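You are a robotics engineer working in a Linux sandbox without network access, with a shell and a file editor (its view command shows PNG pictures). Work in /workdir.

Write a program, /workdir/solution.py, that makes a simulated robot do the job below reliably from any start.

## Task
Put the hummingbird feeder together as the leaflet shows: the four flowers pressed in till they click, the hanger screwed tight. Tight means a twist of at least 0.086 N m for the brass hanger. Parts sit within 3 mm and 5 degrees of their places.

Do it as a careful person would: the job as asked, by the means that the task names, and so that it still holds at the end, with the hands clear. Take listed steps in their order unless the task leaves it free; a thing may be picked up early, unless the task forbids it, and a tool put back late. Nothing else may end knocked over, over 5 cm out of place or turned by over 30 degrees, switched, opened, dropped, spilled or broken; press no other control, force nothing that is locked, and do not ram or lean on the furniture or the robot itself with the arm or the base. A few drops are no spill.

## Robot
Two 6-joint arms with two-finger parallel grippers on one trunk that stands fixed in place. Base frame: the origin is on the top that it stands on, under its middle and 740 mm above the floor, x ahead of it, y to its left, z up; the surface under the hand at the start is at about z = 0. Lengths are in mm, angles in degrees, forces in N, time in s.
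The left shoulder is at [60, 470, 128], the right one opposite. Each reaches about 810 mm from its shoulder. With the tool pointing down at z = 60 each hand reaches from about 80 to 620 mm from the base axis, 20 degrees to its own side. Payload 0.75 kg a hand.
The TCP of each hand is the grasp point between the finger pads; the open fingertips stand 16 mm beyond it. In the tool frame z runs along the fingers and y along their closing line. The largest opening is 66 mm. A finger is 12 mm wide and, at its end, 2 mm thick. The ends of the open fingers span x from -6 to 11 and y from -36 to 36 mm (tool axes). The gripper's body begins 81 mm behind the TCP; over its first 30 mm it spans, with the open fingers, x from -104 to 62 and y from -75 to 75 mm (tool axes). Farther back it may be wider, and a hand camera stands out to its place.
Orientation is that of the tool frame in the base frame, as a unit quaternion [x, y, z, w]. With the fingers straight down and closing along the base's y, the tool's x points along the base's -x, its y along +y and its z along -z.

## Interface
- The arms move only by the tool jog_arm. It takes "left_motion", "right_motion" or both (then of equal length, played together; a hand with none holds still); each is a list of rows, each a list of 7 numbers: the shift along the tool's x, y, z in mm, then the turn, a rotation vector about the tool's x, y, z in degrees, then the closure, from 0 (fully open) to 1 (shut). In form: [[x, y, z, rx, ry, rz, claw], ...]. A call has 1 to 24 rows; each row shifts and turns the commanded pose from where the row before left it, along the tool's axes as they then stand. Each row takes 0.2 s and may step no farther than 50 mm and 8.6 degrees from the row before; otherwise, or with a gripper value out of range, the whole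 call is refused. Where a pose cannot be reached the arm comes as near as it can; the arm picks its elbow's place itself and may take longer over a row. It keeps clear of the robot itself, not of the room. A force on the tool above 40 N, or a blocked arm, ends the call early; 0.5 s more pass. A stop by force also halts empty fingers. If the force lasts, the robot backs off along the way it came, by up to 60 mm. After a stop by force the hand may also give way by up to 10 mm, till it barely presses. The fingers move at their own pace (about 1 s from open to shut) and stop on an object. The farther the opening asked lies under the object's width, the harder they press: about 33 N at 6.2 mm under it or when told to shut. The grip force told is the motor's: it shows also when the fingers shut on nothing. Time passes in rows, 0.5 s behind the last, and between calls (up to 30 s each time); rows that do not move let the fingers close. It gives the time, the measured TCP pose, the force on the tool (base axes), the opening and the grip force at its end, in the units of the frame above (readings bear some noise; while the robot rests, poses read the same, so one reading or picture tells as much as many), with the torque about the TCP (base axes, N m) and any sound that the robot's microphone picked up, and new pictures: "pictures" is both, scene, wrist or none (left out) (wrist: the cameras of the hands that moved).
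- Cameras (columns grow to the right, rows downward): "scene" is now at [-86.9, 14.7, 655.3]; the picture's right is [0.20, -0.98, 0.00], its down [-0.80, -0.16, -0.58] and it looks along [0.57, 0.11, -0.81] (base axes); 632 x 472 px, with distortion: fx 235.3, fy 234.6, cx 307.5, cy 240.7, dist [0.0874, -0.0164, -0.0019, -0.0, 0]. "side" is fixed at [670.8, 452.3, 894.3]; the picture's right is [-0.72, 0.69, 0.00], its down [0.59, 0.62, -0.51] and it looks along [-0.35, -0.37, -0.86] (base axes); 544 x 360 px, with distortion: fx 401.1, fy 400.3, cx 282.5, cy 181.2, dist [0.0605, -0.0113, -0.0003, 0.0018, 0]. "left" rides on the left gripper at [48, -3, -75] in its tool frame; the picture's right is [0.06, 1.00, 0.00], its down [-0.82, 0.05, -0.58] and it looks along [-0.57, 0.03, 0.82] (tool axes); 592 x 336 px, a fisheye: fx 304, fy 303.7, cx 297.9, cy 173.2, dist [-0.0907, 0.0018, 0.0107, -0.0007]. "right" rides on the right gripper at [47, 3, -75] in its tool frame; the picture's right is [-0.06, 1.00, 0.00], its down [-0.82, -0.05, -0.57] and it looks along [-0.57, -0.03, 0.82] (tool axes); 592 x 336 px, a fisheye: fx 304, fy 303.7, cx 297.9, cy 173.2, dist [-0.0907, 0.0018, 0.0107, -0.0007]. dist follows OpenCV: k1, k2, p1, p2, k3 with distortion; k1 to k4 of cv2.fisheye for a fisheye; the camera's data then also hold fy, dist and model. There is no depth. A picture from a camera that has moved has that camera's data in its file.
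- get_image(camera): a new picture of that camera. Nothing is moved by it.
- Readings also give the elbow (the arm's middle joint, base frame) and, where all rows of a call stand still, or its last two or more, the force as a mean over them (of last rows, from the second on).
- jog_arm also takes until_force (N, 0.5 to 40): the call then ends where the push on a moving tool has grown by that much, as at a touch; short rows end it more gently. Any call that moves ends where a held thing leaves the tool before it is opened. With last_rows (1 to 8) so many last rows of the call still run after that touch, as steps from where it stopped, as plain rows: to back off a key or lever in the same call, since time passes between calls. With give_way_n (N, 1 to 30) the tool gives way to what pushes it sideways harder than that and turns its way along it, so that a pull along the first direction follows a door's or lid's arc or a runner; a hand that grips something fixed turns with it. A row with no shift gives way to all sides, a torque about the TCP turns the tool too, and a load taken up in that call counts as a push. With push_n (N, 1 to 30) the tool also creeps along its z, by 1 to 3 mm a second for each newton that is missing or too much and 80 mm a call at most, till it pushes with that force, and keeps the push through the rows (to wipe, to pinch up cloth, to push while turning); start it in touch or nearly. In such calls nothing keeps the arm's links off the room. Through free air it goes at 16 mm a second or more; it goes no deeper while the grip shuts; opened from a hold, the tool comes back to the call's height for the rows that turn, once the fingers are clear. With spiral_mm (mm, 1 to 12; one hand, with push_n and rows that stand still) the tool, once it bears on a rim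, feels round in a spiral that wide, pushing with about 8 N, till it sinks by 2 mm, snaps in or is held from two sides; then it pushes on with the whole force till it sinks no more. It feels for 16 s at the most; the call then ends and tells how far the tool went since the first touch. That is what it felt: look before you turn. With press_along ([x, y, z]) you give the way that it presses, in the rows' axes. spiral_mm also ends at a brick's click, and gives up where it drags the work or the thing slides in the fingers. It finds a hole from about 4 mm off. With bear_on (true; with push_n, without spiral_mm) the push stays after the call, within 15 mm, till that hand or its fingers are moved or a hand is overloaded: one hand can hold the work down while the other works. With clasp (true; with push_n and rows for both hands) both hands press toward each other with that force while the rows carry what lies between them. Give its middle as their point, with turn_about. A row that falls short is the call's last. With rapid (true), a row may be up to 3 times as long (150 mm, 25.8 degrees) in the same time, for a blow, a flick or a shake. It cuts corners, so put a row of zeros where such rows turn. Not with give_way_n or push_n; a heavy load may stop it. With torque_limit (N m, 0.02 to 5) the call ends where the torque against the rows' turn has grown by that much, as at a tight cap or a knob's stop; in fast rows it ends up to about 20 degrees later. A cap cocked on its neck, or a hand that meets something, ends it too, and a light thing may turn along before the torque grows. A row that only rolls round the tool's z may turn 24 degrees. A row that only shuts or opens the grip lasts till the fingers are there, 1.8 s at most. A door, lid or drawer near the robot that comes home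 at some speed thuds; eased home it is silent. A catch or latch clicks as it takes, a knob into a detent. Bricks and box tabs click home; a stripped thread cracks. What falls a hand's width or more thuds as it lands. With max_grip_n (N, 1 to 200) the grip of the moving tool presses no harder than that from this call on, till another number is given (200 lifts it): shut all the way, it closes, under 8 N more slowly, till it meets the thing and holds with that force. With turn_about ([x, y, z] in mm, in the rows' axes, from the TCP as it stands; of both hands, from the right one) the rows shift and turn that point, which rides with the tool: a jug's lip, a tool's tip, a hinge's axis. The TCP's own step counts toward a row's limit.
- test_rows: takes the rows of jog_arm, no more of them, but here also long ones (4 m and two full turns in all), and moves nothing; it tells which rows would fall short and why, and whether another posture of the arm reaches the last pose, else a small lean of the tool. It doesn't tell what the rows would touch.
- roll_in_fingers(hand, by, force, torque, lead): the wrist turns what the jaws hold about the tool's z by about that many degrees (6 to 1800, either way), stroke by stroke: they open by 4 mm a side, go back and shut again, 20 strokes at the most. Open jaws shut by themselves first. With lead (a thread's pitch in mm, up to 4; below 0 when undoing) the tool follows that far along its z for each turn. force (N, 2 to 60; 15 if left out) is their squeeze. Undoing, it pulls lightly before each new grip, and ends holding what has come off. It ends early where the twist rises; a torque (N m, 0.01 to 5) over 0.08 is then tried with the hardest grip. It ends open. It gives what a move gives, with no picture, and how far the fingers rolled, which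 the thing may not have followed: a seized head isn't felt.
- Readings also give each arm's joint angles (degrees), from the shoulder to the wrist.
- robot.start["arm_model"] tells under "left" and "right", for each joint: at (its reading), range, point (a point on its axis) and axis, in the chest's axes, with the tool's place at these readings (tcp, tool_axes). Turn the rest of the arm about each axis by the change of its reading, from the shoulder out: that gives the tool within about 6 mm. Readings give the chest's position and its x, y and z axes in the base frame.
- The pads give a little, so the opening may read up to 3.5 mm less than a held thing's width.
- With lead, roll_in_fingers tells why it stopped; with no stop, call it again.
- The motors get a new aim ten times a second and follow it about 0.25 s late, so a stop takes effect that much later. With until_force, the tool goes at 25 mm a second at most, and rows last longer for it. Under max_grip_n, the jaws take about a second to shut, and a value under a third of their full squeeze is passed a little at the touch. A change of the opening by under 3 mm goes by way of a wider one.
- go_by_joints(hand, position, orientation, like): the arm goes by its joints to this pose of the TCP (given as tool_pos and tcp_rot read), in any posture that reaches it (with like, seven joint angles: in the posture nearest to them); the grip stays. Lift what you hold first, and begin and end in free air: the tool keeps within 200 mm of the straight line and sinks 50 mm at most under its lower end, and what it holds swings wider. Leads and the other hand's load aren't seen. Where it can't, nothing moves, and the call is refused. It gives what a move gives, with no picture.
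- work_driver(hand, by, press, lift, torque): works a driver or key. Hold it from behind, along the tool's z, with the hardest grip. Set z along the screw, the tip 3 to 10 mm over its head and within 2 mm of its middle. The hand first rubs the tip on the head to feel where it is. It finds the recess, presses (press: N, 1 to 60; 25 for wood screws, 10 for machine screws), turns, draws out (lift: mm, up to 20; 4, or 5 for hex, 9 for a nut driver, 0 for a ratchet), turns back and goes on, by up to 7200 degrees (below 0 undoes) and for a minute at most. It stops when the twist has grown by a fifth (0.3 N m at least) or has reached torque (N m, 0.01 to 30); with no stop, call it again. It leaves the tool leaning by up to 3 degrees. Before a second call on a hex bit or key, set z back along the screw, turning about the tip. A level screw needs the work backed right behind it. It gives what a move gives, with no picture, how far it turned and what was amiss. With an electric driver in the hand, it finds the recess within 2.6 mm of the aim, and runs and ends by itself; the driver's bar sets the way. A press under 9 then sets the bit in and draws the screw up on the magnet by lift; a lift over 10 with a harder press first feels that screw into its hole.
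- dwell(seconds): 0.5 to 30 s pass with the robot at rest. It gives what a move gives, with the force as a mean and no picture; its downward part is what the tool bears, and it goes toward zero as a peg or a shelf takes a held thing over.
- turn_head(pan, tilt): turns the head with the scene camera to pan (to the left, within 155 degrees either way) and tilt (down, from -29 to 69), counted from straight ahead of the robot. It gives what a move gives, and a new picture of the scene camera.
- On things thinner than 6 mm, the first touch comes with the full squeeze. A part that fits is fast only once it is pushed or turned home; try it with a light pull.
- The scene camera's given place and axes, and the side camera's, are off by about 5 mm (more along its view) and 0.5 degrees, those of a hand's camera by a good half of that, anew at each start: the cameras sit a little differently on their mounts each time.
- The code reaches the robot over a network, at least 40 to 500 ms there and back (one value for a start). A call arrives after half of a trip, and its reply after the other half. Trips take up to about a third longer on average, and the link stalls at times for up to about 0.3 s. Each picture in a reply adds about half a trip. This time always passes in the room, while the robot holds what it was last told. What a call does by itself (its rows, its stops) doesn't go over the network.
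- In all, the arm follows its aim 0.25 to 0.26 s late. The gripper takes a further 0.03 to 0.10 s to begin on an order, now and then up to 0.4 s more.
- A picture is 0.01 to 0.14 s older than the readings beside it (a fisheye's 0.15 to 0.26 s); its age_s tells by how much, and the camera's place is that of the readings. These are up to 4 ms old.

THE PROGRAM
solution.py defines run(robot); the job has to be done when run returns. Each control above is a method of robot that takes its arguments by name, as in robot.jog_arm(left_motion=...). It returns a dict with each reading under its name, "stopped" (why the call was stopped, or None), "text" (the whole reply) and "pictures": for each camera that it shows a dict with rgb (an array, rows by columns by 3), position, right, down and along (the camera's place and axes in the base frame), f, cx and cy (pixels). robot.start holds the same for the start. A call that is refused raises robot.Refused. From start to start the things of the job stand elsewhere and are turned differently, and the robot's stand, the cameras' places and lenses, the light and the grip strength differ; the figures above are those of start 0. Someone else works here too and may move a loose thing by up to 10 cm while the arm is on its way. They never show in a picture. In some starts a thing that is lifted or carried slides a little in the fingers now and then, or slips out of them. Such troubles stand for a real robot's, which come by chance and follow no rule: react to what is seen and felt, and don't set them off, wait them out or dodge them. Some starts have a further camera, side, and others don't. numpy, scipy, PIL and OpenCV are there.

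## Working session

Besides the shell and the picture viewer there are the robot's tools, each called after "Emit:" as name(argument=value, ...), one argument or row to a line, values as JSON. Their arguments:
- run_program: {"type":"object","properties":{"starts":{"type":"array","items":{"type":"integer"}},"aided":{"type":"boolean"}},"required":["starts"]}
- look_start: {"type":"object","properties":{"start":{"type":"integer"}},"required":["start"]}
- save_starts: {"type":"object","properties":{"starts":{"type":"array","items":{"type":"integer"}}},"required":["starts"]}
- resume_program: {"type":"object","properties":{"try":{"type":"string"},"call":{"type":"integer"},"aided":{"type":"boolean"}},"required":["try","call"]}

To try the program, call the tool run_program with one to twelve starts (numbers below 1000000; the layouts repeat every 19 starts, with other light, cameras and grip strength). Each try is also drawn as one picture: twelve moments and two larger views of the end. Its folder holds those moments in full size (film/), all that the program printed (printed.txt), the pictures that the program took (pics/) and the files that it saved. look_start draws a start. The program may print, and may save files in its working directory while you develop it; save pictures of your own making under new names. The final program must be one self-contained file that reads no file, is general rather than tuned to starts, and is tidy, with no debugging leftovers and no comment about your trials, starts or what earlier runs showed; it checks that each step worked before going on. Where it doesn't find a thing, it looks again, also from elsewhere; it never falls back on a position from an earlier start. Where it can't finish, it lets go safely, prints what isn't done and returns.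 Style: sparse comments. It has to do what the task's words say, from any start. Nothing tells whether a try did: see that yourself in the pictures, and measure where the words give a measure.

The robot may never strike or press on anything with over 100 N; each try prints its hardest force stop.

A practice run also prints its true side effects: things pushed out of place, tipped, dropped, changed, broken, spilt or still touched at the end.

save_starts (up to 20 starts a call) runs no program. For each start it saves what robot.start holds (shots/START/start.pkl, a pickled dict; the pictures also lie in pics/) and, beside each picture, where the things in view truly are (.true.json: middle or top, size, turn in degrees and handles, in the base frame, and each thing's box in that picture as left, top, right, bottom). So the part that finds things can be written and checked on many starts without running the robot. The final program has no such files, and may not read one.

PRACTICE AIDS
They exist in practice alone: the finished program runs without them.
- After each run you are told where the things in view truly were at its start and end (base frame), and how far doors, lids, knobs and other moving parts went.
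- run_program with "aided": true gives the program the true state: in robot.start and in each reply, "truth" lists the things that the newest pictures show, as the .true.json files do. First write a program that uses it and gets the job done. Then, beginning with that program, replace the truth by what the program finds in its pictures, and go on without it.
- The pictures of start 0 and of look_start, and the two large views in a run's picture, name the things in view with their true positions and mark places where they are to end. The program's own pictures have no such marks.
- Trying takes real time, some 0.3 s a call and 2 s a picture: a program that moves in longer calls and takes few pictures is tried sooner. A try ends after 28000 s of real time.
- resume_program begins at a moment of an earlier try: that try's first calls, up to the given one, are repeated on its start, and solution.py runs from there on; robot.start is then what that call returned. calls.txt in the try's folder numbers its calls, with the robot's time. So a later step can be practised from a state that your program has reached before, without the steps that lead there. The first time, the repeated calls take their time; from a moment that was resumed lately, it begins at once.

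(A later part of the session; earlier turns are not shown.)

```bash
cd /workdir && cat src/e_room.py src/f_plan.py
```

```text
# ---------------------------------------------------------------- the table

CELL = 3.0
LEANING = 0.45   # the leaflet leans back by more than this
XS, YS = np.arange(-30, 1000, CELL), np.arange(-780, 780, CELL)


def from_above(view, image, z):
    return view.sample(image, view.project(lattice(XS, YS, z)).reshape(len(XS), len(YS), 2))


def square(size):
    return np.ones((int(size / CELL),) * 2, np.uint8)


def pressure(gaps, margin):
    return (excess(margin, gaps) ** 2).sum(axis=-1)


class Room:
    """What stands where, and how the hands can move among it."""

    def __init__(self, arms):
        self.arms = arms
        self.loose, self.feeder = [], []
        self.board = self.table = self.tall = None
        self.fixtures = [(0, 0, 45, 900)] + [(*arm.chain.shoulder[:2], *size) for arm in arms for size in ((105, 30), (65, 175))]

    @property
    def things(self):
        return self.feeder + self.loose

    @property
    def base(self):
        """What the next part goes on."""
        return self.feeder[:2][-1]

    def partner(self, arm):
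        return self.arms[1 - self.arms.index(arm)]

    def place(self, thing, pose):
        """Notes a thing's new pose; the parts of the feeder move as one."""
        change = pose * thing.pose.inv()
        for part in self.feeder if thing in self.feeder else []:
            part.pose = change * part.pose
        thing.pose = pose

    def seats(self, kind):
        points = self.feeder[1].pose(PORTS) if kind is FLOWER else [self.feeder[0].pose.p]
        taken = [part.pose.p for part in self.feeder if part.kind is kind]
        return [Pose(point * LEVEL + kind.seat * UP) for point in points if all(norm((point - p) * LEVEL) > 20 for p in taken)]

    def started(self, thing):
        """True for a flower in a port or the hanger on the rod, which have yet to be made fast."""
        kind, pose = thing.kind, thing.pose
        return (kind in (FLOWER, HANGER) and len(self.feeder) > 1 and pose.tilt < 15 and pose.p[2] < kind.mouth - 2
                and any(norm((pose.p - seat.p) * [1, 1, 0.5]) < 7 for seat in self.seats(kind)))

    def supports(self, point, doubt):
        outside = self.from_board(point[None])[0] - 4
        heights = [0] * bool(outside > -doubt) + [BOARD_TOP] * bool(outside < doubt)
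        if len(self.feeder) > 1 and norm((point - self.feeder[0].pose.p) * LEVEL) < 80 + doubt:
            heights += [FLOWER.mouth, (HANGER.seat if self.feeder[-1].kind is CUP else FLOWER.seat) + 2]
        return heights

    def chart(self, view):
        """Finds the table top, and takes wide stretches that are not plain table (the leaflet, the wall) as tall."""
        shades = np.log(cv2.GaussianBlur(view.rgb, (0, 0), 1) + 0.1 * view.light)
        slope = np.hypot(*np.gradient(shades, axis=(0, 1))).max(axis=2)
        usual = np.median(view.sample(slope, view.project(lattice(range(120, 480, 10), range(-300, 300, 10), 0))))
        labels = ndimage.label(cv2.morphologyEx(np.uint8(slope < max(3 * usual, 0.015)), cv2.MORPH_OPEN, disc(7)))[0]
        plain = np.uint8(labels == 1 + np.argmax(np.bincount(labels.ravel())[1:])) * np.uint8(255)
        outline = cv2.convexHull(cv2.findNonZero(from_above(view, plain, 0)))
        self.table = cv2.fillConvexPoly(np.zeros((len(XS), len(YS)), np.uint8), outline, 1)
        other = from_above(view, ~plain & ~view.hidden, 0) > 127
        for thing in self.things:
            other &= np.hypot(XS[:, None] - thing.pose.p[0], YS - thing.pose.p[1]) > thing.kind.radius
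        tall = cv2.erode(cv2.morphologyEx(np.uint8(other), cv2.MORPH_OPEN, square(270)), disc(5))
        tall[XS < 400] = 0
        self.tall = np.minimum(cv2.distanceTransform(1 - tall, cv2.DIST_L2, 5) * CELL, 500)

    def find_board(self, view):
        wood = np.uint8(from_above(view, view.mask('wood'), BOARD_TOP) > 127) & self.table & (self.tall > 0)
        wood = cv2.morphologyEx(cv2.morphologyEx(wood, cv2.MORPH_CLOSE, disc(7)), cv2.MORPH_OPEN, disc(17))
        outlines = cv2.findContours(wood, cv2.RETR_EXTERNAL, cv2.CHAIN_APPROX_SIMPLE)[0]
        for outline in sorted(outlines, key=cv2.contourArea):
            corners = np.array([XS[0], YS[0]]) + CELL * cv2.boxPoints(cv2.minAreaRect(outline))[:, ::-1]
            sides = np.array(sorted(np.diff(corners[:3], axis=0), key=norm, reverse=True))
            if abs(norm(sides) - 2 * BOARD_HALF).max() < 45:
                self.board = upright([*corners.mean(axis=0), 0], heading(sides[0]))
                self.refit_board(view)

    def refit_board(self, view):
        options = dict(slack=(8, 8, 0.3), tilt=0.2, spin=2)
        found = max(fit(view, BOARD, self.board, **options), search(view, BOARD, [self.board], 20, **options), key=Fit.merit)
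        if found.good(0.5, 60):
            self.board = upright(found.pose.p * LEVEL, found.pose.yaw)

    def from_tall(self, points):
        if self.tall is None:
            return np.full(points.shape[:-1], 500.0)
        cells = (points[..., 1::-1] - [YS[0], XS[0]]) / CELL
        return View.sample(self.tall, cells.reshape(-1, *cells.shape[-2:]), outside=500).reshape(points.shape[:-1])

    def from_board(self, points):
        if self.board is None:
            return np.full(points.shape[:-1], 500.0)
        outside = abs(self.board.inv()(points)[..., :2]) - BOARD_HALF
        return norm(excess(outside)) + np.minimum(outside.max(axis=-1), 0)

    def leads(self, view, kind):
        """Points toward which the view shows a patch like that kind's, the clearest first."""
        inner, outer = kind.footprint
        ticks = np.arange(-int(outer / CELL) - 8, int(outer / CELL) + 9) * CELL
        r = np.hypot(ticks, ticks[:, None])
        core, guard = (r >= inner) & (r <= outer), (r > outer + 10) & (r < outer + 22)
        colour = from_above(view, view.mask(kind.shape.colour) & ~view.hidden, kind.marks[0])
        score = cv2.filter2D(np.float32(colour) / 255, -1, core / core.sum() - guard / guard.sum())
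        score *= self.table & (self.tall > 0) & (XS[:, None] < 700)
        points = []
        while score.max() > 0.15 and len(points) < 9:
            i, j = np.unravel_index(np.argmax(score), score.shape)
            points.append(np.array([XS[i], YS[j], kind.marks[0]]))
            score[np.hypot(XS[:, None] - XS[i], YS - YS[j]) < outer + 12] = 0
        return points

    def isolate(self, view, thing):
        """The view without whatever might be taken for that thing or might hide it."""
        others = [other for other in self.things if other is not thing and other not in self.feeder[:2]]
        colour = thing.kind.shape.colour
        return view.without([(other.kind.shape, other.pose) for other in others if colour in ('red', other.kind.shape.colour)])

    def unexplained(self, view, colour, margin):
        pieces = [(shape, thing.pose) for thing in self.things for shape in (thing.kind.shape, thing.kind.shape.inset)]
        return view.without([(shape, pose) for shape, pose in pieces if shape and shape.colour == colour], margin)

    def gaps(self, poses, outline, ignore=None):
        """For each pose of this outline of balls: its gap to the table, then to each thing in the room."""
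        points, radii = np.float32(poses(outline[:, :3])), outline[:, 3]
        x, y, z = np.moveaxis(points, -1, 0)

        def gap(level, top):
            return (np.maximum(level, z - top) - radii).min(axis=-1)

        gaps = [gap(-np.inf, 0), gap(self.from_tall(points - LEANING * z[..., None] * EX) - 8, 290), gap(self.from_board(points), BOARD_TOP)]
        gaps += [gap(np.hypot(x - cx, y - cy) - r, top) for cx, cy, r, top in self.fixtures]
        for thing in self.things:
            if thing is not ignore and not (ignore in self.feeder and thing in self.feeder):
                discs = [(r, *thing.pose(height * UP)) for r, height in thing.kind.outline]
                slant = norm(thing.pose.axis[:2])
                gaps.append(np.min([gap(np.hypot(x - cx, y - cy) - r, cz + r * slant) for r, cx, cy, cz in discs], axis=0))
        return np.stack(gaps, axis=-1)

    def gap_to_partner(self, arm, poses, outline):
        other = self.partner(arm)
        hand, (_, _, joints) = other.balls(), other.chain.frames(other.q + other.bias)
        body = np.vstack([np.c_[other.pose(hand[:, :3]), hand[:, 3]], balls(rod(joints[2], joints[3], 8), 45)])
        if other.held:
            body = np.vstack([body - [0, 0, sinking, 0] for sinking in (0, 20, 40)])
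        distance, nearest = cKDTree(body[:, :3]).query(poses(outline[:, :3]))
        return (distance - body[nearest, 3] - outline[:, 3]).min(axis=-1)[..., None]

    def travel(self, arm, goal):
        """Goes up, across and down; no higher than needed, so that what slips does not fall far."""
        chain, outline = arm.chain, arm.balls()
        start, end = arm.q + arm.bias, chain.joints(goal)
        if not chain.allows(end - arm.bias, 1.5):
            raise Setback(f'the {arm.side} arm cannot reach')
        ends = chain.pose(np.array([start, end]))
        all_known = len(self.things) == 1 + sum(kind.count for kind in STEPS)
        floor = 25 if arm.held and all_known else 115
        routes = []
        for height in range(0, 331, 22):
            tops = chain.joints(chain.within_reach(ends.shifted(excess(height, ends.p[:, 2:]) * UP)), np.array([start[5], end[5]]))
            poses = chain.pose(np.vstack([np.linspace(*tops, 16), np.linspace(start, tops[0], 4), np.linspace(end, tops[1], 4)]))
            gaps = np.c_[self.gaps(poses, outline, arm.held), self.gap_to_partner(arm, poses, outline)]
            across, legs, given = gaps[:16].min(axis=0), gaps[16:].min(axis=0), gaps[[16, 20]].min(axis=0)
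            cost = height + pressure(across[:1], floor) + pressure(across[1:], 28) + 10 * pressure(legs, np.minimum(given, 15))
            if chain.allows(tops[1] - arm.bias, 1.5) and chain.allows(tops[0] - arm.bias, 1.5) and (np.minimum(across, legs + 3) > np.minimum(given - 2, 0)).all():
                routes.append((cost, [top for top, q in zip(tops, (start, end)) if abs(top - q).max() > 0.1] + [end]))
        if not routes:
            raise Setback(f'no clear way for the {arm.side} arm')
        arm.follow(np.array(min(routes, key=lambda route: route[0])[1]))

    def face(self, arm, point, distance, lean, yaw=0):
        """Brings the hand's camera to look at the point, as nearly from that side as there is room."""
        yaws, leans, farther = combinations(np.arange(-90, 91, 15), np.arange(-30, 56, 5), [0, 35, 70])
        R = hand_turn(heading(point - arm.chain.shoulder) + yaws, leans)
        hands = Pose(point - apply(R, arm.mount.p + np.outer(distance + farther, SIGHT)), R)
        gaps = np.c_[self.gaps(hands, arm.balls(), arm.held), self.gap_to_partner(arm, hands, arm.balls())]
        sight = balls(arm.mount.p + np.outer(np.linspace(0, distance - 35, 12), SIGHT), 0)
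        cost = (arm.chain.strain(hands) + ((leans - lean) / 8) ** 2 + ((yaws - yaw) / 25) ** 2 + (farther / 30) ** 2
                + pressure(gaps[:, :1], 110) / 50 + pressure(gaps[:, 1:], 40) / 50
                + pressure(self.gap_to_partner(arm, hands, sight), 20) / 20)
        cost[(gaps.min(axis=1) < 8) | (gaps[:, -1] < 25)] = np.inf
        if np.isinf(cost.min()):
            raise Setback(f'the {arm.side} hand has no room to look')
        self.travel(arm, hands[np.argmin(cost)])

    def park(self, *arms):
        """The hand that is farther from the feeder leaves first."""
        for arm in sorted(arms, key=lambda arm: -sum(norm(arm.pose.p - part.pose.p) for part in self.feeder)):
            if abs(arm.q + arm.bias - arm.chain.joints(arm.home)).max() > 8:
                self.travel(arm, arm.home)
            if not arm.in_step:
                arm.go_home_by_joints()


class Finder:
    """Keeps the room up to date: the head camera gives leads, and a hand's camera follows them up."""

    def __init__(self, robot, room):
        self.robot, self.room = robot, room
        self.calibration = Calibration(room.arms)
        self.hints = []
        self.basin_seen = False

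    def missing(self, kinds):
        if BASIN in kinds:
            return [] if self.basin_seen else [BASIN]
        return [kind for kind in kinds if sum(thing.kind is kind for thing in self.room.things) < kind.count]

    def forget(self, thing):
        if thing in self.room.feeder:
            self.basin_seen, self.room.feeder[0].place = False, None
        else:
            self.room.loose.remove(thing)
        self.hints.append((thing.kind, thing.pose.p * LEVEL + 15 * UP))

    def survey(self, needed, groups=([BASIN], [COVER], [CUP], [FLOWER, HANGER])):
        room = self.room
        room.park(*room.arms)
        view = View(self.robot.turn_head(pan=0, tilt=55)['pictures']['scene']).without_robot()
        room.chart(view)
        if room.board is None:
            room.find_board(view)
        for thing in room.feeder[:1] + room.loose:
            if not (any(arm.held is thing for arm in room.arms) or room.started(thing) or self.still_there(view, thing)):
                self.forget(thing)
        hints, self.hints = self.hints, []
        for kinds in groups:
            for point in self.places_to_look(view, kinds, [point for kind, point in hints if kind in kinds], needed):
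                if not self.missing(kinds):
                    break
                self.inspect(point, kinds)
            if not self.basin_seen:
                raise Setback('the basin is not to be seen')

    def still_there(self, view, thing):
        marks = view.project(thing.pose(np.outer(thing.kind.marks, UP)))
        return any(norm(view.project(point) - marks).min() < 8 for point in self.room.leads(view, thing.kind))

    def places_to_look(self, view, kinds, hints, needed):
        room, colour = self.room, kinds[0].shape.colour
        for point in room.leads(view if BASIN in kinds else room.unexplained(view, colour, 5), kinds[-1]):
            if BASIN in kinds or room.unexplained(view, colour, 6).shows(view.project([point]))[0]:
                yield point
        yield from hints
        if room.board is not None and HANGER in kinds:
            yield from room.board([[-55, 0, 30], [55, 0, 30]])
        for point in sorted(lattice(range(150, 601, 150), range(-450, 451, 150), 15), key=lambda p: norm(p - 300 * EX)):
            if BASIN not in kinds and (needed not in kinds or any(thing.kind is needed for thing in room.loose)):
                break
            if room.from_tall(point[None])[0] > 0 and room.gaps(Pose(point), balls(20 * UP, 0))[3:8].min() > 20:
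                yield point

    def inspect(self, point, kinds):
        room, colour = self.room, kinds[0].shape.colour
        arm = min(room.arms, key=lambda arm: norm(point - arm.chain.shoulder) + 1000 * bool(arm.held))
        room.face(arm, point, 290 if BASIN in kinds else 240, 30 if BASIN in kinds else 10)
        view = arm.look()
        if room.from_board(point[None])[0] < 80:
            room.refit_board(view)
        while self.missing(kinds):
            rest = view if BASIN in kinds else room.unexplained(view, colour, 3)
            spots = [spot for spot in room.leads(rest, self.missing(kinds)[-1]) if norm(spot - point) < 120]
            sightings = (recognise(rest, self.missing(kinds), spot, room.supports) for spot in spots[:4])
            kind, found = next(filter(None, sightings), (None, None))
            if kind is None:
                break
            if kind is not BASIN:
                room.loose.append(Thing(kind, found.pose))
            elif not room.feeder:
                room.feeder.append(Thing(kind, upright(found.pose.p * LEVEL, found.pose.yaw)))
            self.basin_seen |= kind is BASIN
            self.register(room.feeder[0] if kind is BASIN else room.loose[-1], [(arm, view, found)])

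    def register(self, thing, sights):
        """Takes a thing's pose from (arm, view, fit) triples; True if they also served to calibrate the arms."""
        for _, _, found in sights:
            spin = (found.pose.inv() * thing.pose).yaw
            found.pose = found.pose * upright([0, 0, 0], spin - wrap(spin, thing.kind.period))
        pose = sights[0][2].pose
        on_table = thing.kind is BASIN or thing.kind is COVER and pose.p[2] < 8 and pose.tilt < 4
        used = on_table and self.calibration.add(thing, sights)
        if on_table:
            pose = self.calibration.pose(thing.place) if used else upright(pose.p * LEVEL, pose.yaw)
        self.room.place(thing, pose)
        return used

    def calibrate(self):
        """Each hand looks at its own fingers, then both look at the basin together from several sides."""
        room = self.room
        room.park(*room.arms)
        for arm in room.arms:
            arm.find_fingers()
        room.feeder, self.basin_seen, self.calibration = [], False, Calibration(room.arms)
        self.survey(None, [[BASIN]])
        basin = room.feeder[0]
        for yaw, lean in ((0, 30), (-35, 35), (35, 25)):
            for arm in room.arms:
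                room.face(arm, basin.pose(20 * UP), 290, lean, yaw)
            views = [(arm, arm.look()) for arm in room.arms]
            sights = [(arm, view, turned_right(view, BASIN, locate(view, basin, 120, tilt=8))) for arm, view in views]
            if not all(found.good(0.6, 100) for _, _, found in sights) or not self.register(basin, sights):
                raise Setback('the views of the basin do not agree')


# ---------------------------------------------------------------- planning

REGRASP = 16


def hand_on(grip, pose, R):
    """The hand, turned by R, that has the part at this pose in that grip."""
    return Pose(pose(grip.height * UP) - R @ np.array(grip.pinch, float), R)


def stance(pose):
    return 0 if pose.tilt < 20 else 180 if pose.tilt > 160 else pose.tilt


class Planner:
    """Chooses the arm, the hold and, where no hold suits both ends, a place on the table to regrasp at."""

    def __init__(self, room):
        self.room = room
        self.daring = 0
        self.random = np.random.default_rng(0)

    def ways(self, thing, pose, placing=False, back=60):
        """By arm and hold: the cost of the easiest hand that has the thing at this pose, and that hand."""
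        kind, tilt = thing.kind, stance(pose)
        if tilt % 180:
            yaws, tilts = heading(pose.axis) + np.array([180, 0]), np.array([tilt, -tilt])
        else:
            yaws, tilts = pose.yaw + np.arange(0, 360, 15), np.full(24, tilt)
        leans = wrap(np.array([[lean] for _, lean in kind.holds]) + tilts)
        R = hand_turn(yaws, leans)
        hands = Pose([hand_on(grip, pose, turns).p for (grip, _), turns in zip(kind.holds, R)], R)
        chains = [arm.chain for arm in self.room.arms]
        costs = np.array([(chain.strain(hands) + chain.strain(hands.backed(back))) / 2 for chain in chains])
        costs += np.where(abs(leans) < 60, (leans / 14) ** 2, np.inf) + self.daring * self.random.random(costs.shape)
        for grip in kind.grips:
            rows = np.array([[other is grip] for other, _ in kind.holds])
            if grip.yaw is not None and not placing:
                costs[:, rows & (abs(wrap(yaws - heading(pose.R[:, 1]) + 90 - grip.yaw, 180)) > 14)] = np.inf
            rows = rows & np.isfinite(costs).any(axis=0)
            if rows.any():
                gaps = self.room.gaps(hands[rows], hand_balls(grip.opening, grip.width), thing)
                costs[:, rows] += np.where((gaps[:, 0] > -1.5) & (gaps[:, 1:].min(axis=1) > -self.daring / 3),
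                                           12 * np.exp(-excess(gaps[:, 1:]) / 5).sum(axis=1) + grip.cost, np.inf)
        return costs.min(axis=2), hands[np.arange(len(leans)), costs.argmin(axis=2)]

    def free_spots(self, thing):
        """A few well spread places with room for the thing and a leaning hand."""
        spots = lattice(range(190, 480, 20), range(-340, 341, 20), 0)
        gaps = self.room.gaps(Pose(spots), balls(-100 * UP, thing.kind.radius), thing)[:, 1:].min(axis=1)
        score = np.where(gaps > 25, np.minimum(gaps, 110) - 0.1 * norm(spots - thing.pose.p), -np.inf)
        for _ in range(5):
            if np.isfinite(score.max()):
                spot = spots[np.argmax(score)]
                score[norm(spots - spot) < 130] = -np.inf
                yield spot

    def stages(self, thing):
        """Poses to let go of it in, each with the costs of putting it there and of taking it up again."""
        kind = thing.kind
        for spot in self.free_spots(thing):
            for tilt in (tilt for tilt in kind.tilts if tilt < 180):
                for yaw in range(0, 360, 30) if tilt else [0]:
                    again = self.ways(thing, kind.resting(spot, tilt, yaw), placing=True)[0]
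                    # A part that rests on its side also settles there when let go a little beyond level.
                    for release in (tilt, 100) if 0 < tilt < 90 else [tilt]:
                        pose = kind.resting(spot, release, yaw)
                        yield (pose, *self.ways(thing, pose, placing=True), again + 20 * (kind is FLOWER and not tilt))

    def plan(self, thing, seats, start, regrasp=False):
        """The cheapest (arm, hold), given their costs at the start; then the next pose, its hand, and whether it is a seat."""
        kind = thing.kind
        too_steep = np.where([abs(lean) > kind.max_lean for _, lean in kind.holds], np.inf, 0)
        targets = []
        for seat in seats:
            costs, hands = self.ways(thing, seat, placing=True, back=kind.mouth - kind.seat + 35)
            targets.append((seat, costs + too_steep, hands))
        onward = np.array([costs for _, costs, _ in targets])
        if regrasp or (start + onward).min() > REGRASP:
            stages = list(self.stages(thing))
            targets += [stage[:3] for stage in stages]
            direct, put, take = onward, *(np.reshape([stage[k] for stage in stages], (-1, *start.shape)) for k in (1, 3))
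            for _ in range(3):
                rest = REGRASP + (take + onward.min(axis=0)).min(axis=(1, 2), initial=np.inf)
                onward = np.concatenate([direct, put + rest[:, None, None]])
            onward[:len(seats)] += 1000 * regrasp
        total = start + onward
        if np.isinf(total.min()):
            raise Setback(f'no way to handle the {kind.name}')
        target, arm, hold = np.unravel_index(np.argmin(total), total.shape)
        return arm, hold, targets[target][0], targets[target][2][arm, hold], target < len(seats)

    def basin_spot(self, basin):
        """The free place for the basin that both arms reach best, and how far it and the present one fall short."""
        spots = np.vstack([lattice(range(140, 480, 10), range(-250, 251, 10), 0), basin.pose.p * LEVEL])
        gaps = self.room.gaps(Pose(spots), balls(-200 * UP, BASIN.radius), basin)[:, 1:].min(axis=1)
        left, right = (norm((spots - arm.chain.shoulder) * LEVEL) for arm in self.room.arms)
        lack = excess(right, 505) + 0.7 * excess(left, 525) + 2 * excess(215, norm(spots))
        best = np.argmin(np.where(gaps > 12, lack + 0.3 * excess(35, gaps) + 0.05 * (left + right), np.inf))
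        return spots[best], lack[best], lack[-1]
```

```bash
cd /workdir && cat src/g_job.py
```

```text
# ---------------------------------------------------------------- the job

HOVER, DIP = 5.0, 6.5
TIGHT = 0.16


def reconcile(thing, base, sights, tilt):
    """The poses of a part and of the feeder's base, from (view's number, view, part, fit), with each view's own error taken out."""
    centre = thing.pose.p
    spread = [4] * 3 + [np.radians(tilt)] * 3 + [30, 30, 0.2, 0.002, 0.002, 1] + ([1.5] * 3 + [0.007] * 3) * 2
    H, g = np.diag(1 / np.square(spread)), np.zeros(24)
    for k, view, part, found in sights:
        middle = Pose(part.shape.middle)
        guess = part.pose * middle
        J = np.zeros((6, 24))
        for first in (0 if part is thing else 6, 12 + 6 * k):
            J[:, first:first + 6] = np.eye(6)
            J[:3, first + 3:first + 6] = np.cross(np.eye(3), guess.p - centre).T
        weighted = J.T @ np.linalg.inv(found.spread(view))
        H += weighted @ J
        g += weighted @ guess.error_to(found.pose * middle)
    steps = np.linalg.solve(H, g).reshape(4, 6)
    return [Pose(centre + step[:3], exp(step[3:])) * part.pose.shifted(-centre) for part, step in zip((thing, base), steps)]


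def squeezed(grip, in_hand):
    """How a part lies in the hand once the pads have centred it."""
    R = swing(in_hand.axis, in_hand.axis * [1, 0, 1]) @ in_hand.R
    if grip is RING:
        R = swing(R[:, 1], EY * np.sign(R[1, 1])) @ R
    return Pose(in_hand(grip.height * UP) * [1, 0, 1] - grip.height * R[:, 2], R)


class Job:
    def __init__(self, robot):
        self.robot = robot
        self.arms = []
        self.arms += [Arm(robot, side, self.arms) for side in ('left', 'right')]
        self.room = Room(self.arms)
        self.finder, self.planner = Finder(robot, self.room), Planner(self.room)
        self.calibrated = False
        self.setbacks = self.misses = 0
        self.twists = []

    def remaining(self):
        fitted = [thing.kind for thing in self.room.feeder]
        return [kind for kind in STEPS for _ in range(kind.count - fitted.count(kind))]

    def run(self):
        rounds = 0
        while self.remaining() and self.setbacks < 8 and rounds < 60:
            rounds += 1
            self.planner.daring = 2 * self.setbacks
            if not self.attempt(self.advance, self.remaining()[0]):
                self.setbacks += 1
                for arm in self.arms:
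                    self.attempt(self.recover, arm)
        for arm in self.arms:
            if arm.held and not self.attempt(self.put_aside, arm):
                self.attempt(self.lower_and_let_go, arm)
            self.attempt(self.room.park, arm)
        if self.remaining():
            print('Not done:', ', '.join(kind.name for kind in self.remaining()))
        else:
            print('The feeder is put together.')

    def attempt(self, action, *arguments):
        try:
            action(*arguments)
            return True
        except (Setback, self.robot.Refused) as setback:
            print('Setback:', setback)
            return False

    def advance(self, kind):
        """Looks round, then moves one thing: a part toward its seat, or the basin to where both arms reach it."""
        room, planner = self.room, self.planner
        if not self.calibrated:
            self.finder.calibrate()
            self.calibrated = True
        self.finder.survey(kind)
        arm = next((arm for arm in self.arms if arm.held), None)
        thing = arm.held if arm else self.choose(kind)
        seats = [Pose(planner.basin_spot(thing)[0])] if thing.kind is BASIN else room.seats(thing.kind)
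        if not arm:
            costs, hands = planner.ways(thing, thing.pose)
            if room.started(thing):
                return self.make_fast(thing, costs, hands)
            k, hold = planner.plan(thing, seats, costs)[:2]
            arm = self.arms[k]
            self.reach_for(arm, thing, thing.kind.holds[hold][0], hands[k, hold])
            self.close_on(arm, thing)
            arm.held, self.misses = thing, 0
            self.lift(arm)
        self.check_hold(arm, arm.look())
        target, hand, final = planner.plan(thing, seats, self.present_hold(arm), regrasp=self.misses > 1)[2:]
        if final and thing.kind is not BASIN:
            self.mount(arm, target, hand)
        else:
            self.set_down(arm, target, hand)

    def choose(self, kind):
        basin = self.room.feeder[0]
        between_arms = np.mean([arm.home.p for arm in self.arms], axis=0) - 80 * EX
        parts = sorted((thing for thing in self.room.loose if thing.kind is kind), key=lambda t: norm(t.pose.p - between_arms))
        for part in filter(self.room.started, parts):
            return part
        _, lack, present_lack = self.planner.basin_spot(basin)
        pressing = lack < 10 or kind is CUP or self.setbacks > 1
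        if kind is not HANGER and present_lack > lack + (12 if pressing else 40):
            return basin
        if not parts:
            raise Setback(f'no {kind.name} is to be seen')
        return parts[self.setbacks // 3 % len(parts)]

    # Taking and leaving

    def reach_for(self, arm, thing, grip, hand):
        self.room.park(self.room.partner(arm))
        arm.opening = grip.opening
        self.room.travel(arm, hand.backed(60))
        arm.grip = grip
        for back in (22, 0):
            hand = self.retarget(arm, thing, hand)
            arm.line(hand.backed(back))
        if grip is not FINGERTIPS:
            arm.settle(self.retarget(arm, thing, hand), 1.3)

    def retarget(self, arm, thing, hand):
        """Looks at the thing again, and gives the hand's pose for where it is now."""
        view, z = self.room.isolate(arm.look(), thing), thing.pose.p[2]
        heights = self.room.supports(thing.pose.p, 15) if thing.kind is HANGER and not stance(thing.pose) else []
        fits = [locate(view, thing, 25, (height - z) * UP, slack=(15, 15, 6), tilt=5 if z > 19 else 1.5, yaw=8)
                for height in [height for height in heights if abs(height - z) < 20] or [z]]
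        found = max(fits, key=lambda found: found.share)
        if not found.good() or norm((found.pose.p - thing.pose.p) * LEVEL) > 22:
            self.finder.forget(thing)
            raise Setback(f'the {thing.kind.name} is not where it was')
        pose, line = turned_right(view, thing.kind, found).pose, None
        self.room.place(thing, upright(pose.p, pose.yaw) if thing.kind is BASIN else pose)
        if stance(pose) % 180:
            line = heading(pose.axis) + 90
        elif arm.grip.yaw is not None:
            line = heading(pose.R[:, 1]) + arm.grip.yaw
        spin = 0 if line is None else wrap(line - heading(hand.R[:, 1]), 180)
        return hand_on(arm.grip, pose, turn(UP, spin) @ hand.R)

    def close_on(self, arm, thing):
        arm.open(0)
        arm.in_hand = squeezed(arm.grip, arm.pose.inv() * thing.pose)
        if abs(arm.width - arm.grip.width + 0.5) > 3.5:
            raise Setback(f'the {thing.kind.name} is not properly gripped')

    def lift(self, arm):
        part = arm.pose * arm.in_hand
        on_rod = norm((part.p - self.room.feeder[0].pose.p) * LEVEL) < 10 and arm.held.kind is not BASIN
        arm.line(arm.pose.shifted(max(20, on_rod * (arm.held.kind.mouth + 10 - part.p[2])) * UP))

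    def check_hold(self, arm, view):
        """Sees how the thing lies in the fingers; it may have slid or swung."""
        thing = arm.held
        if not arm.holding:
            raise Setback(f'the {thing.kind.name} has left the fingers')
        view, shape = self.room.isolate(view, thing), thing.kind.shape
        found = fit(view, shape, arm.pose * arm.in_hand, tilt=10, spin=FIXED if arm.grip is RING else 10)
        if not found.good(0.75) and arm.grip is not RING:
            pinch = Pose(arm.grip.pinch)
            guesses = [arm.pose * pinch * Pose(slide * UP, turn(EY, pivot)) * pinch.inv() * arm.in_hand
                       for slide, pivot in zip(*combinations([0, 7], [0, -15, 15, -35, 35, -60, 60]))]
            found = max(found, search(view, shape, guesses, 8, keep=6, tilt=10, spin=10), key=Fit.merit)
        if found.good(0.5, 15):
            arm.in_hand = arm.pose.inv() * found.pose
        self.room.place(thing, arm.pose * arm.in_hand)
        return found

    def present_hold(self, arm):
        """Costs by arm and hold that leave only the one nearest to how the thing is held."""
        axis, holds = arm.in_hand.axis, arm.held.kind.holds
        lean = np.degrees(np.arctan2(-axis[0], -axis[2]))
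        off = [abs(wrap(lean - other)) + 1000 * (grip is not arm.grip) for grip, other in holds]
        costs = np.full((2, len(holds)), np.inf)
        costs[self.arms.index(arm), np.argmin(off)] = 0
        return costs

    def carrying_to(self, arm, target, hand):
        """The pose near that hand which has the held thing at the target's point and along its axis."""
        part = hand * arm.in_hand
        part = Pose(target.p, swing(part.axis, target.axis) @ part.R)
        if arm.held.kind is COVER:
            # The leaflet has the ports in line with the basin's spokes.
            part = Pose(part.p, turn(UP, wrap(self.room.feeder[0].pose.yaw - part.yaw, 30)) @ part.R)
        return part * arm.in_hand.inv()

    def set_down(self, arm, target, hand):
        thing = arm.held
        self.room.travel(arm, self.carrying_to(arm, target.shifted(20 * UP), hand))
        self.check_hold(arm, arm.look())
        arm.line(self.carrying_to(arm, target.shifted(6 * UP), arm.pose), 7)
        arm.line(self.carrying_to(arm, target.shifted(-2 * UP), arm.pose), 3, learn=False)
        rest = arm.pose * arm.in_hand
        self.room.place(thing, Pose(rest.p * LEVEL + target.p * UP, swing(rest.axis, target.axis) @ rest.R))
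        self.finder.forget(thing)
        self.let_go(arm)

    def let_go(self, arm):
        if arm.opening == 0:
            arm.press(2)
        arm.held = None
        arm.open(max(arm.grip.opening, min(arm.width + 10, OPENING) * (arm.opening == 0)))
        arm.grip = None
        arm.line(arm.chain.within_reach(arm.pose.backed(45)), 8)

    def recover(self, arm):
        """Brings the hand into free air after a setback, still holding what it carries."""
        thing = arm.held
        if thing:
            self.room.place(thing, arm.pose * arm.in_hand)
            if not self.room.started(thing):
                if arm.holding:
                    return self.lift(arm)
                self.room.place(thing, upright(thing.pose.p * LEVEL, thing.pose.yaw))
                self.finder.forget(thing)
        if arm.grip:
            self.let_go(arm)

    def put_aside(self, arm):
        kind = arm.held.kind
        spots = [kind.resting(spot, tilt, yaw) for spot in self.planner.free_spots(arm.held)
                 for tilt in kind.tilts for yaw in range(0, 360 if tilt % 180 else 1, 45)]
        self.set_down(arm, *self.planner.plan(arm.held, spots or [kind.resting(arm.pose.p * LEVEL, 0, 0)], self.present_hold(arm))[2:4])

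    def lower_and_let_go(self, arm):
        drop = self.room.gaps(arm.pose, arm.balls(), arm.held).min()
        arm.line(arm.pose.shifted(-excess(drop) * UP), learn=False)
        self.let_go(arm)

    # Putting together

    def watch(self, arm, point):
        """Brings the other hand's camera to look on from the side."""
        self.room.face(self.room.partner(arm), point, 250, 30)

    def measure(self, arm, thing):
        """Both hands' cameras tell where the thing is against the feeder."""
        room, base = self.room, self.room.base
        views = [arm.look(), room.partner(arm).look()]
        if arm.held:
            self.check_hold(arm, views[0])
        tilt = FIXED if thing.kind is HANGER else 10
        sights = []
        for k, whole in enumerate(views):
            view, shift = room.isolate(whole, base), np.zeros(3)
            found = locate(view, base, 25, slack=6, tilt=1.5, spin=10)
            if found.good(0.5, 80):
                sights.append((k, view, base, found))
                shift = found.pose.p - base.pose.p
            for flower in (part for part in room.feeder if part.kind is FLOWER):
                view = room.isolate(whole, flower)
                found = fit(view, flower.shape, flower.pose.shifted(shift), slack=4, tilt=1.5, spin=5)
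                if found.good(0.75, 30):
                    sights.append((k, view, flower, found))
            view = room.isolate(whole, thing)
            found = locate(view, thing, 8, shift * (k or not arm.held), slack=6, tilt=tilt, spin=10)
            if found.good(0.45, 15):
                sights.append((k, view, thing, found))
        for subject in (base, thing):
            if not any(sight[2] is subject for sight in sights):
                if subject is not arm.held:
                    self.finder.forget(subject)
                raise Setback(f'the {subject.kind.name} is not to be seen')
        thing.pose, pose = reconcile(thing, base, sights, 5 * tilt)
        room.place(base, upright(pose.p * LEVEL + base.kind.seat * UP, pose.yaw))
        arm.in_hand = arm.pose.inv() * thing.pose

    def mount(self, arm, seat, hand):
        thing, base = arm.held, self.room.base
        kind, on_base = thing.kind, base.pose.inv() * seat
        depth = kind.mouth - kind.seat
        self.room.travel(arm, self.carrying_to(arm, seat.shifted((depth + 18) * UP), hand))
        self.watch(arm, seat.p * LEVEL + (0.6 * kind.mouth + 10) * UP)
        self.misses += 1
        arm.heard = ''
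        self.enter(arm, on_base.shifted(depth * UP))
        if kind is HANGER:
            return self.screw(arm, thing)
        seat = base.pose * on_base
        arm.line(self.carrying_to(arm, seat.shifted(-UP), arm.pose), 5, learn=False)
        thing.pose = Pose(seat.p, (arm.pose * arm.in_hand).R)
        clicked = self.press_home(arm, thing)
        if kind is FLOWER and not clicked:
            raise Setback('the flower has not clicked')
        self.accept(arm, thing, 4 if clicked else 2.5)

    def press_home(self, arm, thing):
        for force in (9, 12, 15, 18) if thing.kind is FLOWER else [7]:
            if 'snap' not in arm.heard:
                arm.press(force)
        self.let_go(arm)
        return 'snap' in arm.heard

    def enter(self, arm, mouth):
        """Lines the held part up over the mouth and dips it; after a miss it lifts and tries a little aside."""
        thing, base = arm.held, self.room.base
        for attempt in range(9):
            aside = turn(UP, 137.5 * attempt) @ EX * (0.4 + 0.15 * attempt) * (attempt > 1)
            self.line_up(arm, mouth.shifted(aside))
            before = arm.q
            part = arm.pose(arm.in_hand.p)
            arm.dip(part, part[2] - (base.pose * mouth).p[2] + DIP)
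            self.measure(arm, thing)
            off = thing.pose.p - (base.pose * mouth).p
            if off[2] < -1.7 and norm(off[:2]) < 6:
                return
            arm.follow(np.array([np.r_[arm.q[0], before[1] - 0.1, arm.q[2:]]]) + arm.bias, learn=False)
        raise Setback(f'the {thing.kind.name} does not go in')

    def line_up(self, arm, mouth):
        """Brings the held part a little above the mouth, onto the arc along which it will dip."""
        thing = arm.held
        for _ in range(6):
            self.measure(arm, thing)
            target, sinking = self.room.base.pose * mouth, arm.dip_per_degree(thing.pose.p)
            rise, height = sinking / sinking[2], thing.pose.p[2] - target.p[2]
            goal = self.carrying_to(arm, target.shifted(HOVER * rise), arm.pose)
            shift = target.p + height * rise - thing.pose.p
            if norm(shift) > 6 or abs(height - HOVER) > 4 or np.degrees(norm(arm.pose.error_to(goal)[3:])) > 2.2:
                if self.room.gaps(goal, hand_balls(arm.width), thing).min() < 0:
                    raise Setback(f'no room to line up the {thing.kind.name}')
                arm.line(goal, 6)
            elif norm(shift) > 0.7:
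                arm.nudge(thing.pose.p, shift)
            if norm(shift) < 1.5 and abs(height - HOVER) < 4:
                return

    def accept(self, arm, thing, within):
        """Counts the part as fitted once it is seen to sit in its place."""
        room = self.room
        self.measure(arm, thing)
        off = min((thing.pose.p - seat.p for seat in room.seats(thing.kind)), key=norm)
        if norm(off[:2]) > max(within, 2.5) or abs(off[2]) > within or thing.pose.tilt > 2 * max(within, 2.2):
            raise Setback(f'the {thing.kind.name} does not sit right')
        thing.pose = upright(thing.pose.p - off, thing.pose.yaw)
        if thing.kind is COVER:
            thing.shape = COVER_ON_BASIN
        room.loose.remove(thing)
        room.feeder.append(thing)
        self.setbacks = 0
        print(f'Fitted the {thing.kind.name}, {norm(off):.1f} mm from its place.')

    def make_fast(self, thing, costs, hands):
        """Goes on with a part that is already in the feeder: screws the hanger, or pushes a flower with the fingertips."""
        hold = thing.kind.holds.index((thing.kind.grips[0], 0))
        k = np.argmin(costs[:, hold])
        if np.isinf(costs[k, hold]):
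            raise Setback(f'the {thing.kind.name} is out of reach')
        arm, grip = self.arms[k], RING if thing.kind is HANGER else FINGERTIPS
        arm.heard = ''
        self.reach_for(arm, thing, grip, hand_on(grip, thing.pose, hands.R[k, hold]))
        if thing.kind is HANGER:
            self.close_on(arm, thing)
            return self.screw(arm, thing)
        clicked = self.press_home(arm, thing)
        self.watch(arm, thing.pose.p)
        self.accept(arm, thing, 4 if clicked else 1.2)

    def screw(self, arm, hanger):
        """Half turns with regrips, pressing down so that the feeder does not turn along."""
        self.room.park(self.room.partner(arm))
        arm.held = None
        for _ in range(14):
            if self.stroke(arm, hanger):
                break
            arm.press(2)
            arm.open(50)
            arm.send([arm.aim - [0, 0, 0, 0, 0, 180]])
            arm.settle(hand_on(RING, hanger.pose, hand_turn(heading(arm.pose.R[:, 1]) - 90)), 1.3)
            self.close_on(arm, hanger)
        else:
            raise Setback('the hanger does not get tight')
        self.let_go(arm)
        self.watch(arm, hanger.pose.p)
        self.accept(arm, hanger, 2.5)

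    def stroke(self, arm, hanger):
        """Turns the hanger about its own axis to the wrist's end; True once the twist shows that it is tight."""
        start, roll, done = arm.pose, arm.q[5], 0
        centre = Pose((start * arm.in_hand).p)
        while roll + done < 149:
            free = min(np.median(self.twists + [0.08] * 3), 0.14)
            seating = np.mean(self.twists[-2:] or 0) > free + 0.06
            step = min(6 if seating else 30, 150 - roll - done)
            angles = np.linspace(done, done + step, int(step / 7.6) + 2)[bool(done):]
            path = arm.chain.joints(centre * Pose(R=turn(UP, -angles)) * centre.inv() * start, roll + angles)
            arm.send([arm.pushing_aim(q, 16 if seating else 12) for q in path - arm.bias], wait=1)
            done, pose = done + step, arm.pose * arm.in_hand
            hanger.pose = upright([*pose.p[:2], np.clip(pose.p[2], HANGER.seat, HANGER.seat + 4)], pose.yaw)
            if not arm.holding:
                raise Setback('the hanger has left the fingers')
            self.twists.append(arm.twist)
            if len(self.twists) > 3 and np.mean(self.twists[-3:]) > free + TIGHT:
                return True
        return False


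def run(robot):
    Job(robot).run()
```

```bash
cd /workdir && cat exp/logger.py; cat build.sh mk.sh; grep -h "find_fingers" runs/01[2-4]*/notes.txt | head -80
```

```text
import pickle, time, traceback
CLOCK_LIMIT = 1100


class Logged:
    def __init__(s, robot, out=None):
        s.robot, s.start, s.Refused, s.log, s.pics, s.arms, s.last = robot, robot.start, robot.Refused, [], [], [], robot.start
        s.out, s.depth, s.seen, s.keep = out or open('notes.txt', 'w'), 0, [], out is None

    def __getattr__(s, name):
        def call(**k):
            if s.last.get('clock', 0) > CLOCK_LIMIT: raise TimeoutError('clock')
            r = getattr(s.robot, name)(**k)
            if 'left_tool_pos' in r:
                s.last = {a: b for a, b in r.items() if a not in ('pictures', 'text')}
                s.log.append(dict(call=name, args=k, r=s.last, aim={a.side: a.aim.copy() for a in s.arms}, play={a.side: a.play.copy() for a in s.arms}, trim={a.side: a.trim.copy() for a in s.arms}))
                extra = [l for l in r['text'].split('\n') if l and not l.startswith(('left_', 'right_', 'clock', 'chest', 'head pan', 'left joints allow', 'right joints allow', 'truth'))]
                if extra and name != 'turn_head': s.say('>>', ' | '.join(extra)[:400])
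            else:
                s.log.append(dict(call=name, args=k))
            for h, p in (r.get('pictures') or {}).items():
                pic = {a: b for a, b in p.items() if a != 'rgb'}
                pic['jpg'] = cv2.imencode('.jpg', p['rgb'][..., ::-1], [cv2.IMWRITE_JPEG_QUALITY, 96, cv2.IMWRITE_JPEG_SAMPLING_FACTOR, 0x111111])[1]
                p['n'] = len(s.pics)
                s.pics.append(dict(h=h, pic=pic, truth=r.get('truth'), r=s.last, n=len(s.log), bias={a.side: a.bias.copy() for a in s.arms}, mount={a.side: a.mount.__dict__ for a in s.arms}, fits=[]))
            if r.get('truth'): s.seen = r['truth']
            return r
        return call

    def say(s, *a):
        with np.printoptions(precision=1, suppress=True, linewidth=200):
            print('[%d %.0fs p%d]' % (len(s.log), s.last.get('clock', 0), len(s.pics) - 1) + ' ' * s.depth, *[text(x) for x in a], file=s.out, flush=True)

    def save(s, name='log.pkl'):
        pickle.dump(dict(log=s.log, pics=s.pics, start={a: b for a, b in s.start.items() if a != 'pictures'}), open(name, 'wb'))


def text(x):
    if isinstance(x, (float, np.floating)): return '%.2f' % x
    if isinstance(x, Arm): return x.side
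    if isinstance(x, Kind): return x.name
    if isinstance(x, Thing): return x.kind.name.split()[-1] + text(x.pose)
    if isinstance(x, Pose): return '<%d poses>' % len(x) if x.p.ndim > 1 else '<%.1f %.1f %.1f y%.0f t%.1f>' % (*x.p, x.yaw, x.tilt)
    if isinstance(x, Fit): return 'fit%s %.2f/%d' % (text(x.pose), x.share, x.count)
    if isinstance(x, Grip): return 'grip%.0f' % x.height
    if isinstance(x, View): return 'p%s' % x.n
    if isinstance(x, (list, tuple)): return '(' + ' '.join(text(y) for y in x) + ')'
    if isinstance(x, np.ndarray) and x.size > 8: return '..'
    return str(x)


LOG = [None]


def trace(owner, name, before=True, after=None):
    orig = owner[name] if isinstance(owner, dict) else getattr(owner, name)
    skip = 0 if isinstance(owner, dict) else 1 - (owner is Arm)
    def wrapper(*a, **k):
        L = LOG[0]
        if before: L.say(name, *a[skip:])
        L.depth += 1
        try:
            r = orig(*a, **k)
        except Setback as e:
            if not hasattr(e, 'told'): e.told = L.say('SETBACK', str(e))
            raise
        finally:
            L.depth -= 1
        if after: L.say(name, '->', *after(r, *a))
        return r
    if isinstance(owner, dict): owner[name] = wrapper
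    else: setattr(owner, name, wrapper)


def note_fit(view, kind, found):
    if view.n is not None: LOG[0].pics[view.n]['fits'].append((kind.name.split()[-1] if found.shape is not COVER_ON_BASIN else 'feeder', found.pose.__dict__, view.pose.__dict__, found.share, found.count))
    return view, kind, found


def true(thing):
    near = [t for t in LOG[0].seen if thing.kind.name.split()[-1] == t['name'].split()[-1]]
    if not near: return ''
    t = min(near, key=lambda t: norm(np.array(t['centre']) - thing.pose(thing.kind.shape.middle)))
    return 'true', np.array(t['centre']), t['yaw'], t['tilt'], t['foot_top_z'], 'err', thing.pose(thing.kind.shape.middle) - t['centre']


_view_init = View.__init__
def view_init(s, picture):
    _view_init(s, picture); s.n = picture.get('n')
View.__init__ = view_init
for _n in 'advance reach_for close_on lift set_down let_go recover put_aside lower_and_let_go mount enter line_up accept make_fast screw stroke'.split():
    if hasattr(Job, _n): trace(Job, _n)
trace(Job, 'check_hold', False, lambda r, s, arm, view: (*note_fit(view, arm.held.kind, r), 'in hand', arm.in_hand, 'w', arm.width))
trace(Job, 'measure', False, lambda r, s, arm, thing: (thing, s.room.base, 'rel', s.room.base.pose.inv() * thing.pose, true(thing), true(s.room.base)))
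trace(Planner, 'plan', False, lambda r, s, thing, *a: (r[0], thing.kind.holds[r[1]], *r[2:]))
trace(Planner, 'basin_spot', False, lambda r, *a: r)
for _n in 'survey inspect forget calibrate'.split(): trace(Finder, _n)
trace(Finder, 'register', False, lambda r, s, thing, sights: (thing, true(thing), *([a.bias for a in s.room.arms] if thing.kind in (BASIN, COVER) else [])))
trace(Calibration, 'solve', False, lambda r, s: (r,))
trace(Room, 'find_board', False, lambda r, s, view: ('board', s.board))
trace(Room, 'travel', False, lambda r, s, arm, goal: (arm, goal, 'err', goal.error_to(arm.pose) * [1, 1, 1, 57.3, 57.3, 57.3], arm.q))
trace(Arm, 'line', False, lambda r, s, goal, *a: (s, goal, 'err', goal.error_to(s.pose) * [1, 1, 1, 57.3, 57.3, 57.3], 'F', np.array(LOG[0].last[s.side + '_wrist_force'])))
trace(Arm, 'nudge', False, lambda r, s, point, shift: (s, shift, s.pose(s.in_hand.p) - point - shift))
trace(Arm, 'dip', False, lambda r, s, point, depth: (s, depth, s.pose(s.in_hand.p) - point, 'F', np.array(LOG[0].last[s.side + '_wrist_force'])))
trace(Arm, 'press', False, lambda r, s, force: (s, force, s.pose, 'F', np.array(LOG[0].last[s.side + '_wrist_force']), s.heard))
trace(Arm, 'open', False, lambda r, s, width: (s, width, s.width))
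trace(Arm, 'find_fingers', False, lambda r, s: (s, s.mount.p - s.told_mount.p))
trace(globals(), 'locate', False, lambda r, view, thing, *a: note_fit(view, thing.kind, r))
trace(globals(), 'recognise', False, lambda r, view, kinds, point, supports: (point, note_fit(view, *r) if r else None))
_send = Arm.send
def send(s, aims, wait=2):
    _send(s, aims, wait)
    if s.grip is HANGER.grips[0] and not s.held and s.opening == 0 and len(aims): LOG[0].say('tw', s.q[5], s.twist, s.pose.p, 'F', np.array(LOG[0].last[s.side + '_wrist_force']), s.width)
Arm.send = send


def run(robot, out=None):
    robot = LOG[0] = Logged(robot, out)
    job = Job(robot)
    robot.arms = job.arms
    try:
        job.run()
    except Exception:
        robot.say(traceback.format_exc())
        print(traceback.format_exc()[-200:])
    if out is None: robot.save()
    return job
#!/bin/bash
# usage: build.sh [extra files]
cat src/[a-z]_*.py "$@" > solution.py; python3 -m py_compile solution.py && wc -l solution.py
#!/bin/bash
# mk.sh slip shoves starts... : two mock processes, output in v/mock_a.txt, v/mock_b.txt
export OMP_NUM_THREADS=1 OPENBLAS_NUM_THREADS=1; s=$1; h=$2; shift 2; a=(); b=(); i=0
for n in "$@"; do if (( i++ % 2 )); then b+=($n); else a+=($n); fi; done
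python3 -u mock.py $s $h ${a[@]} > v/mock_a.txt 2>&1 &
sleep 1; python3 -u mock.py $s $h ${b[@]} > v/mock_b.txt 2>&1; wait
[5 7s p0]  find_fingers -> left [-1.1 -1.4  1. ]
[6 7s p1]  find_fingers -> right [-0.  -2.   0.3]
[5 8s p0]  find_fingers -> left [ 0.3 -1.9  2.5]
[6 8s p1]  find_fingers -> right [-0.5 -2.7  2.5]
[5 8s p0]  find_fingers -> left [-1.5 -1.4  4.1]
[6 8s p1]  find_fingers -> right [ 3.1  4.1 -2. ]
[5 8s p0]  find_fingers -> left [-5.2 -0.   3.4]
[6 8s p1]  find_fingers -> right [-0.8 -3.1 -1. ]
[5 8s p0]   find_fingers -> left [ 0.2 -0.2 -1. ]
[6 8s p1]   find_fingers -> right [-0.3  1.9 -1.5]
[5 9s p0]   find_fingers -> left [ 2.9  0.9 -1.7]
[6 9s p1]   find_fingers -> right [-1.   2.  -4.1]
[5 8s p0]   find_fingers -> left [-6.4 -2.3  3.5]
[6 8s p1]   find_fingers -> right [-0.5 -1.5  2.5]
[5 8s p0]   find_fingers -> left [ 3.1  1.4 -0.9]
[6 8s p1]   find_fingers -> right [ 2.3  1.  -1.1]
```

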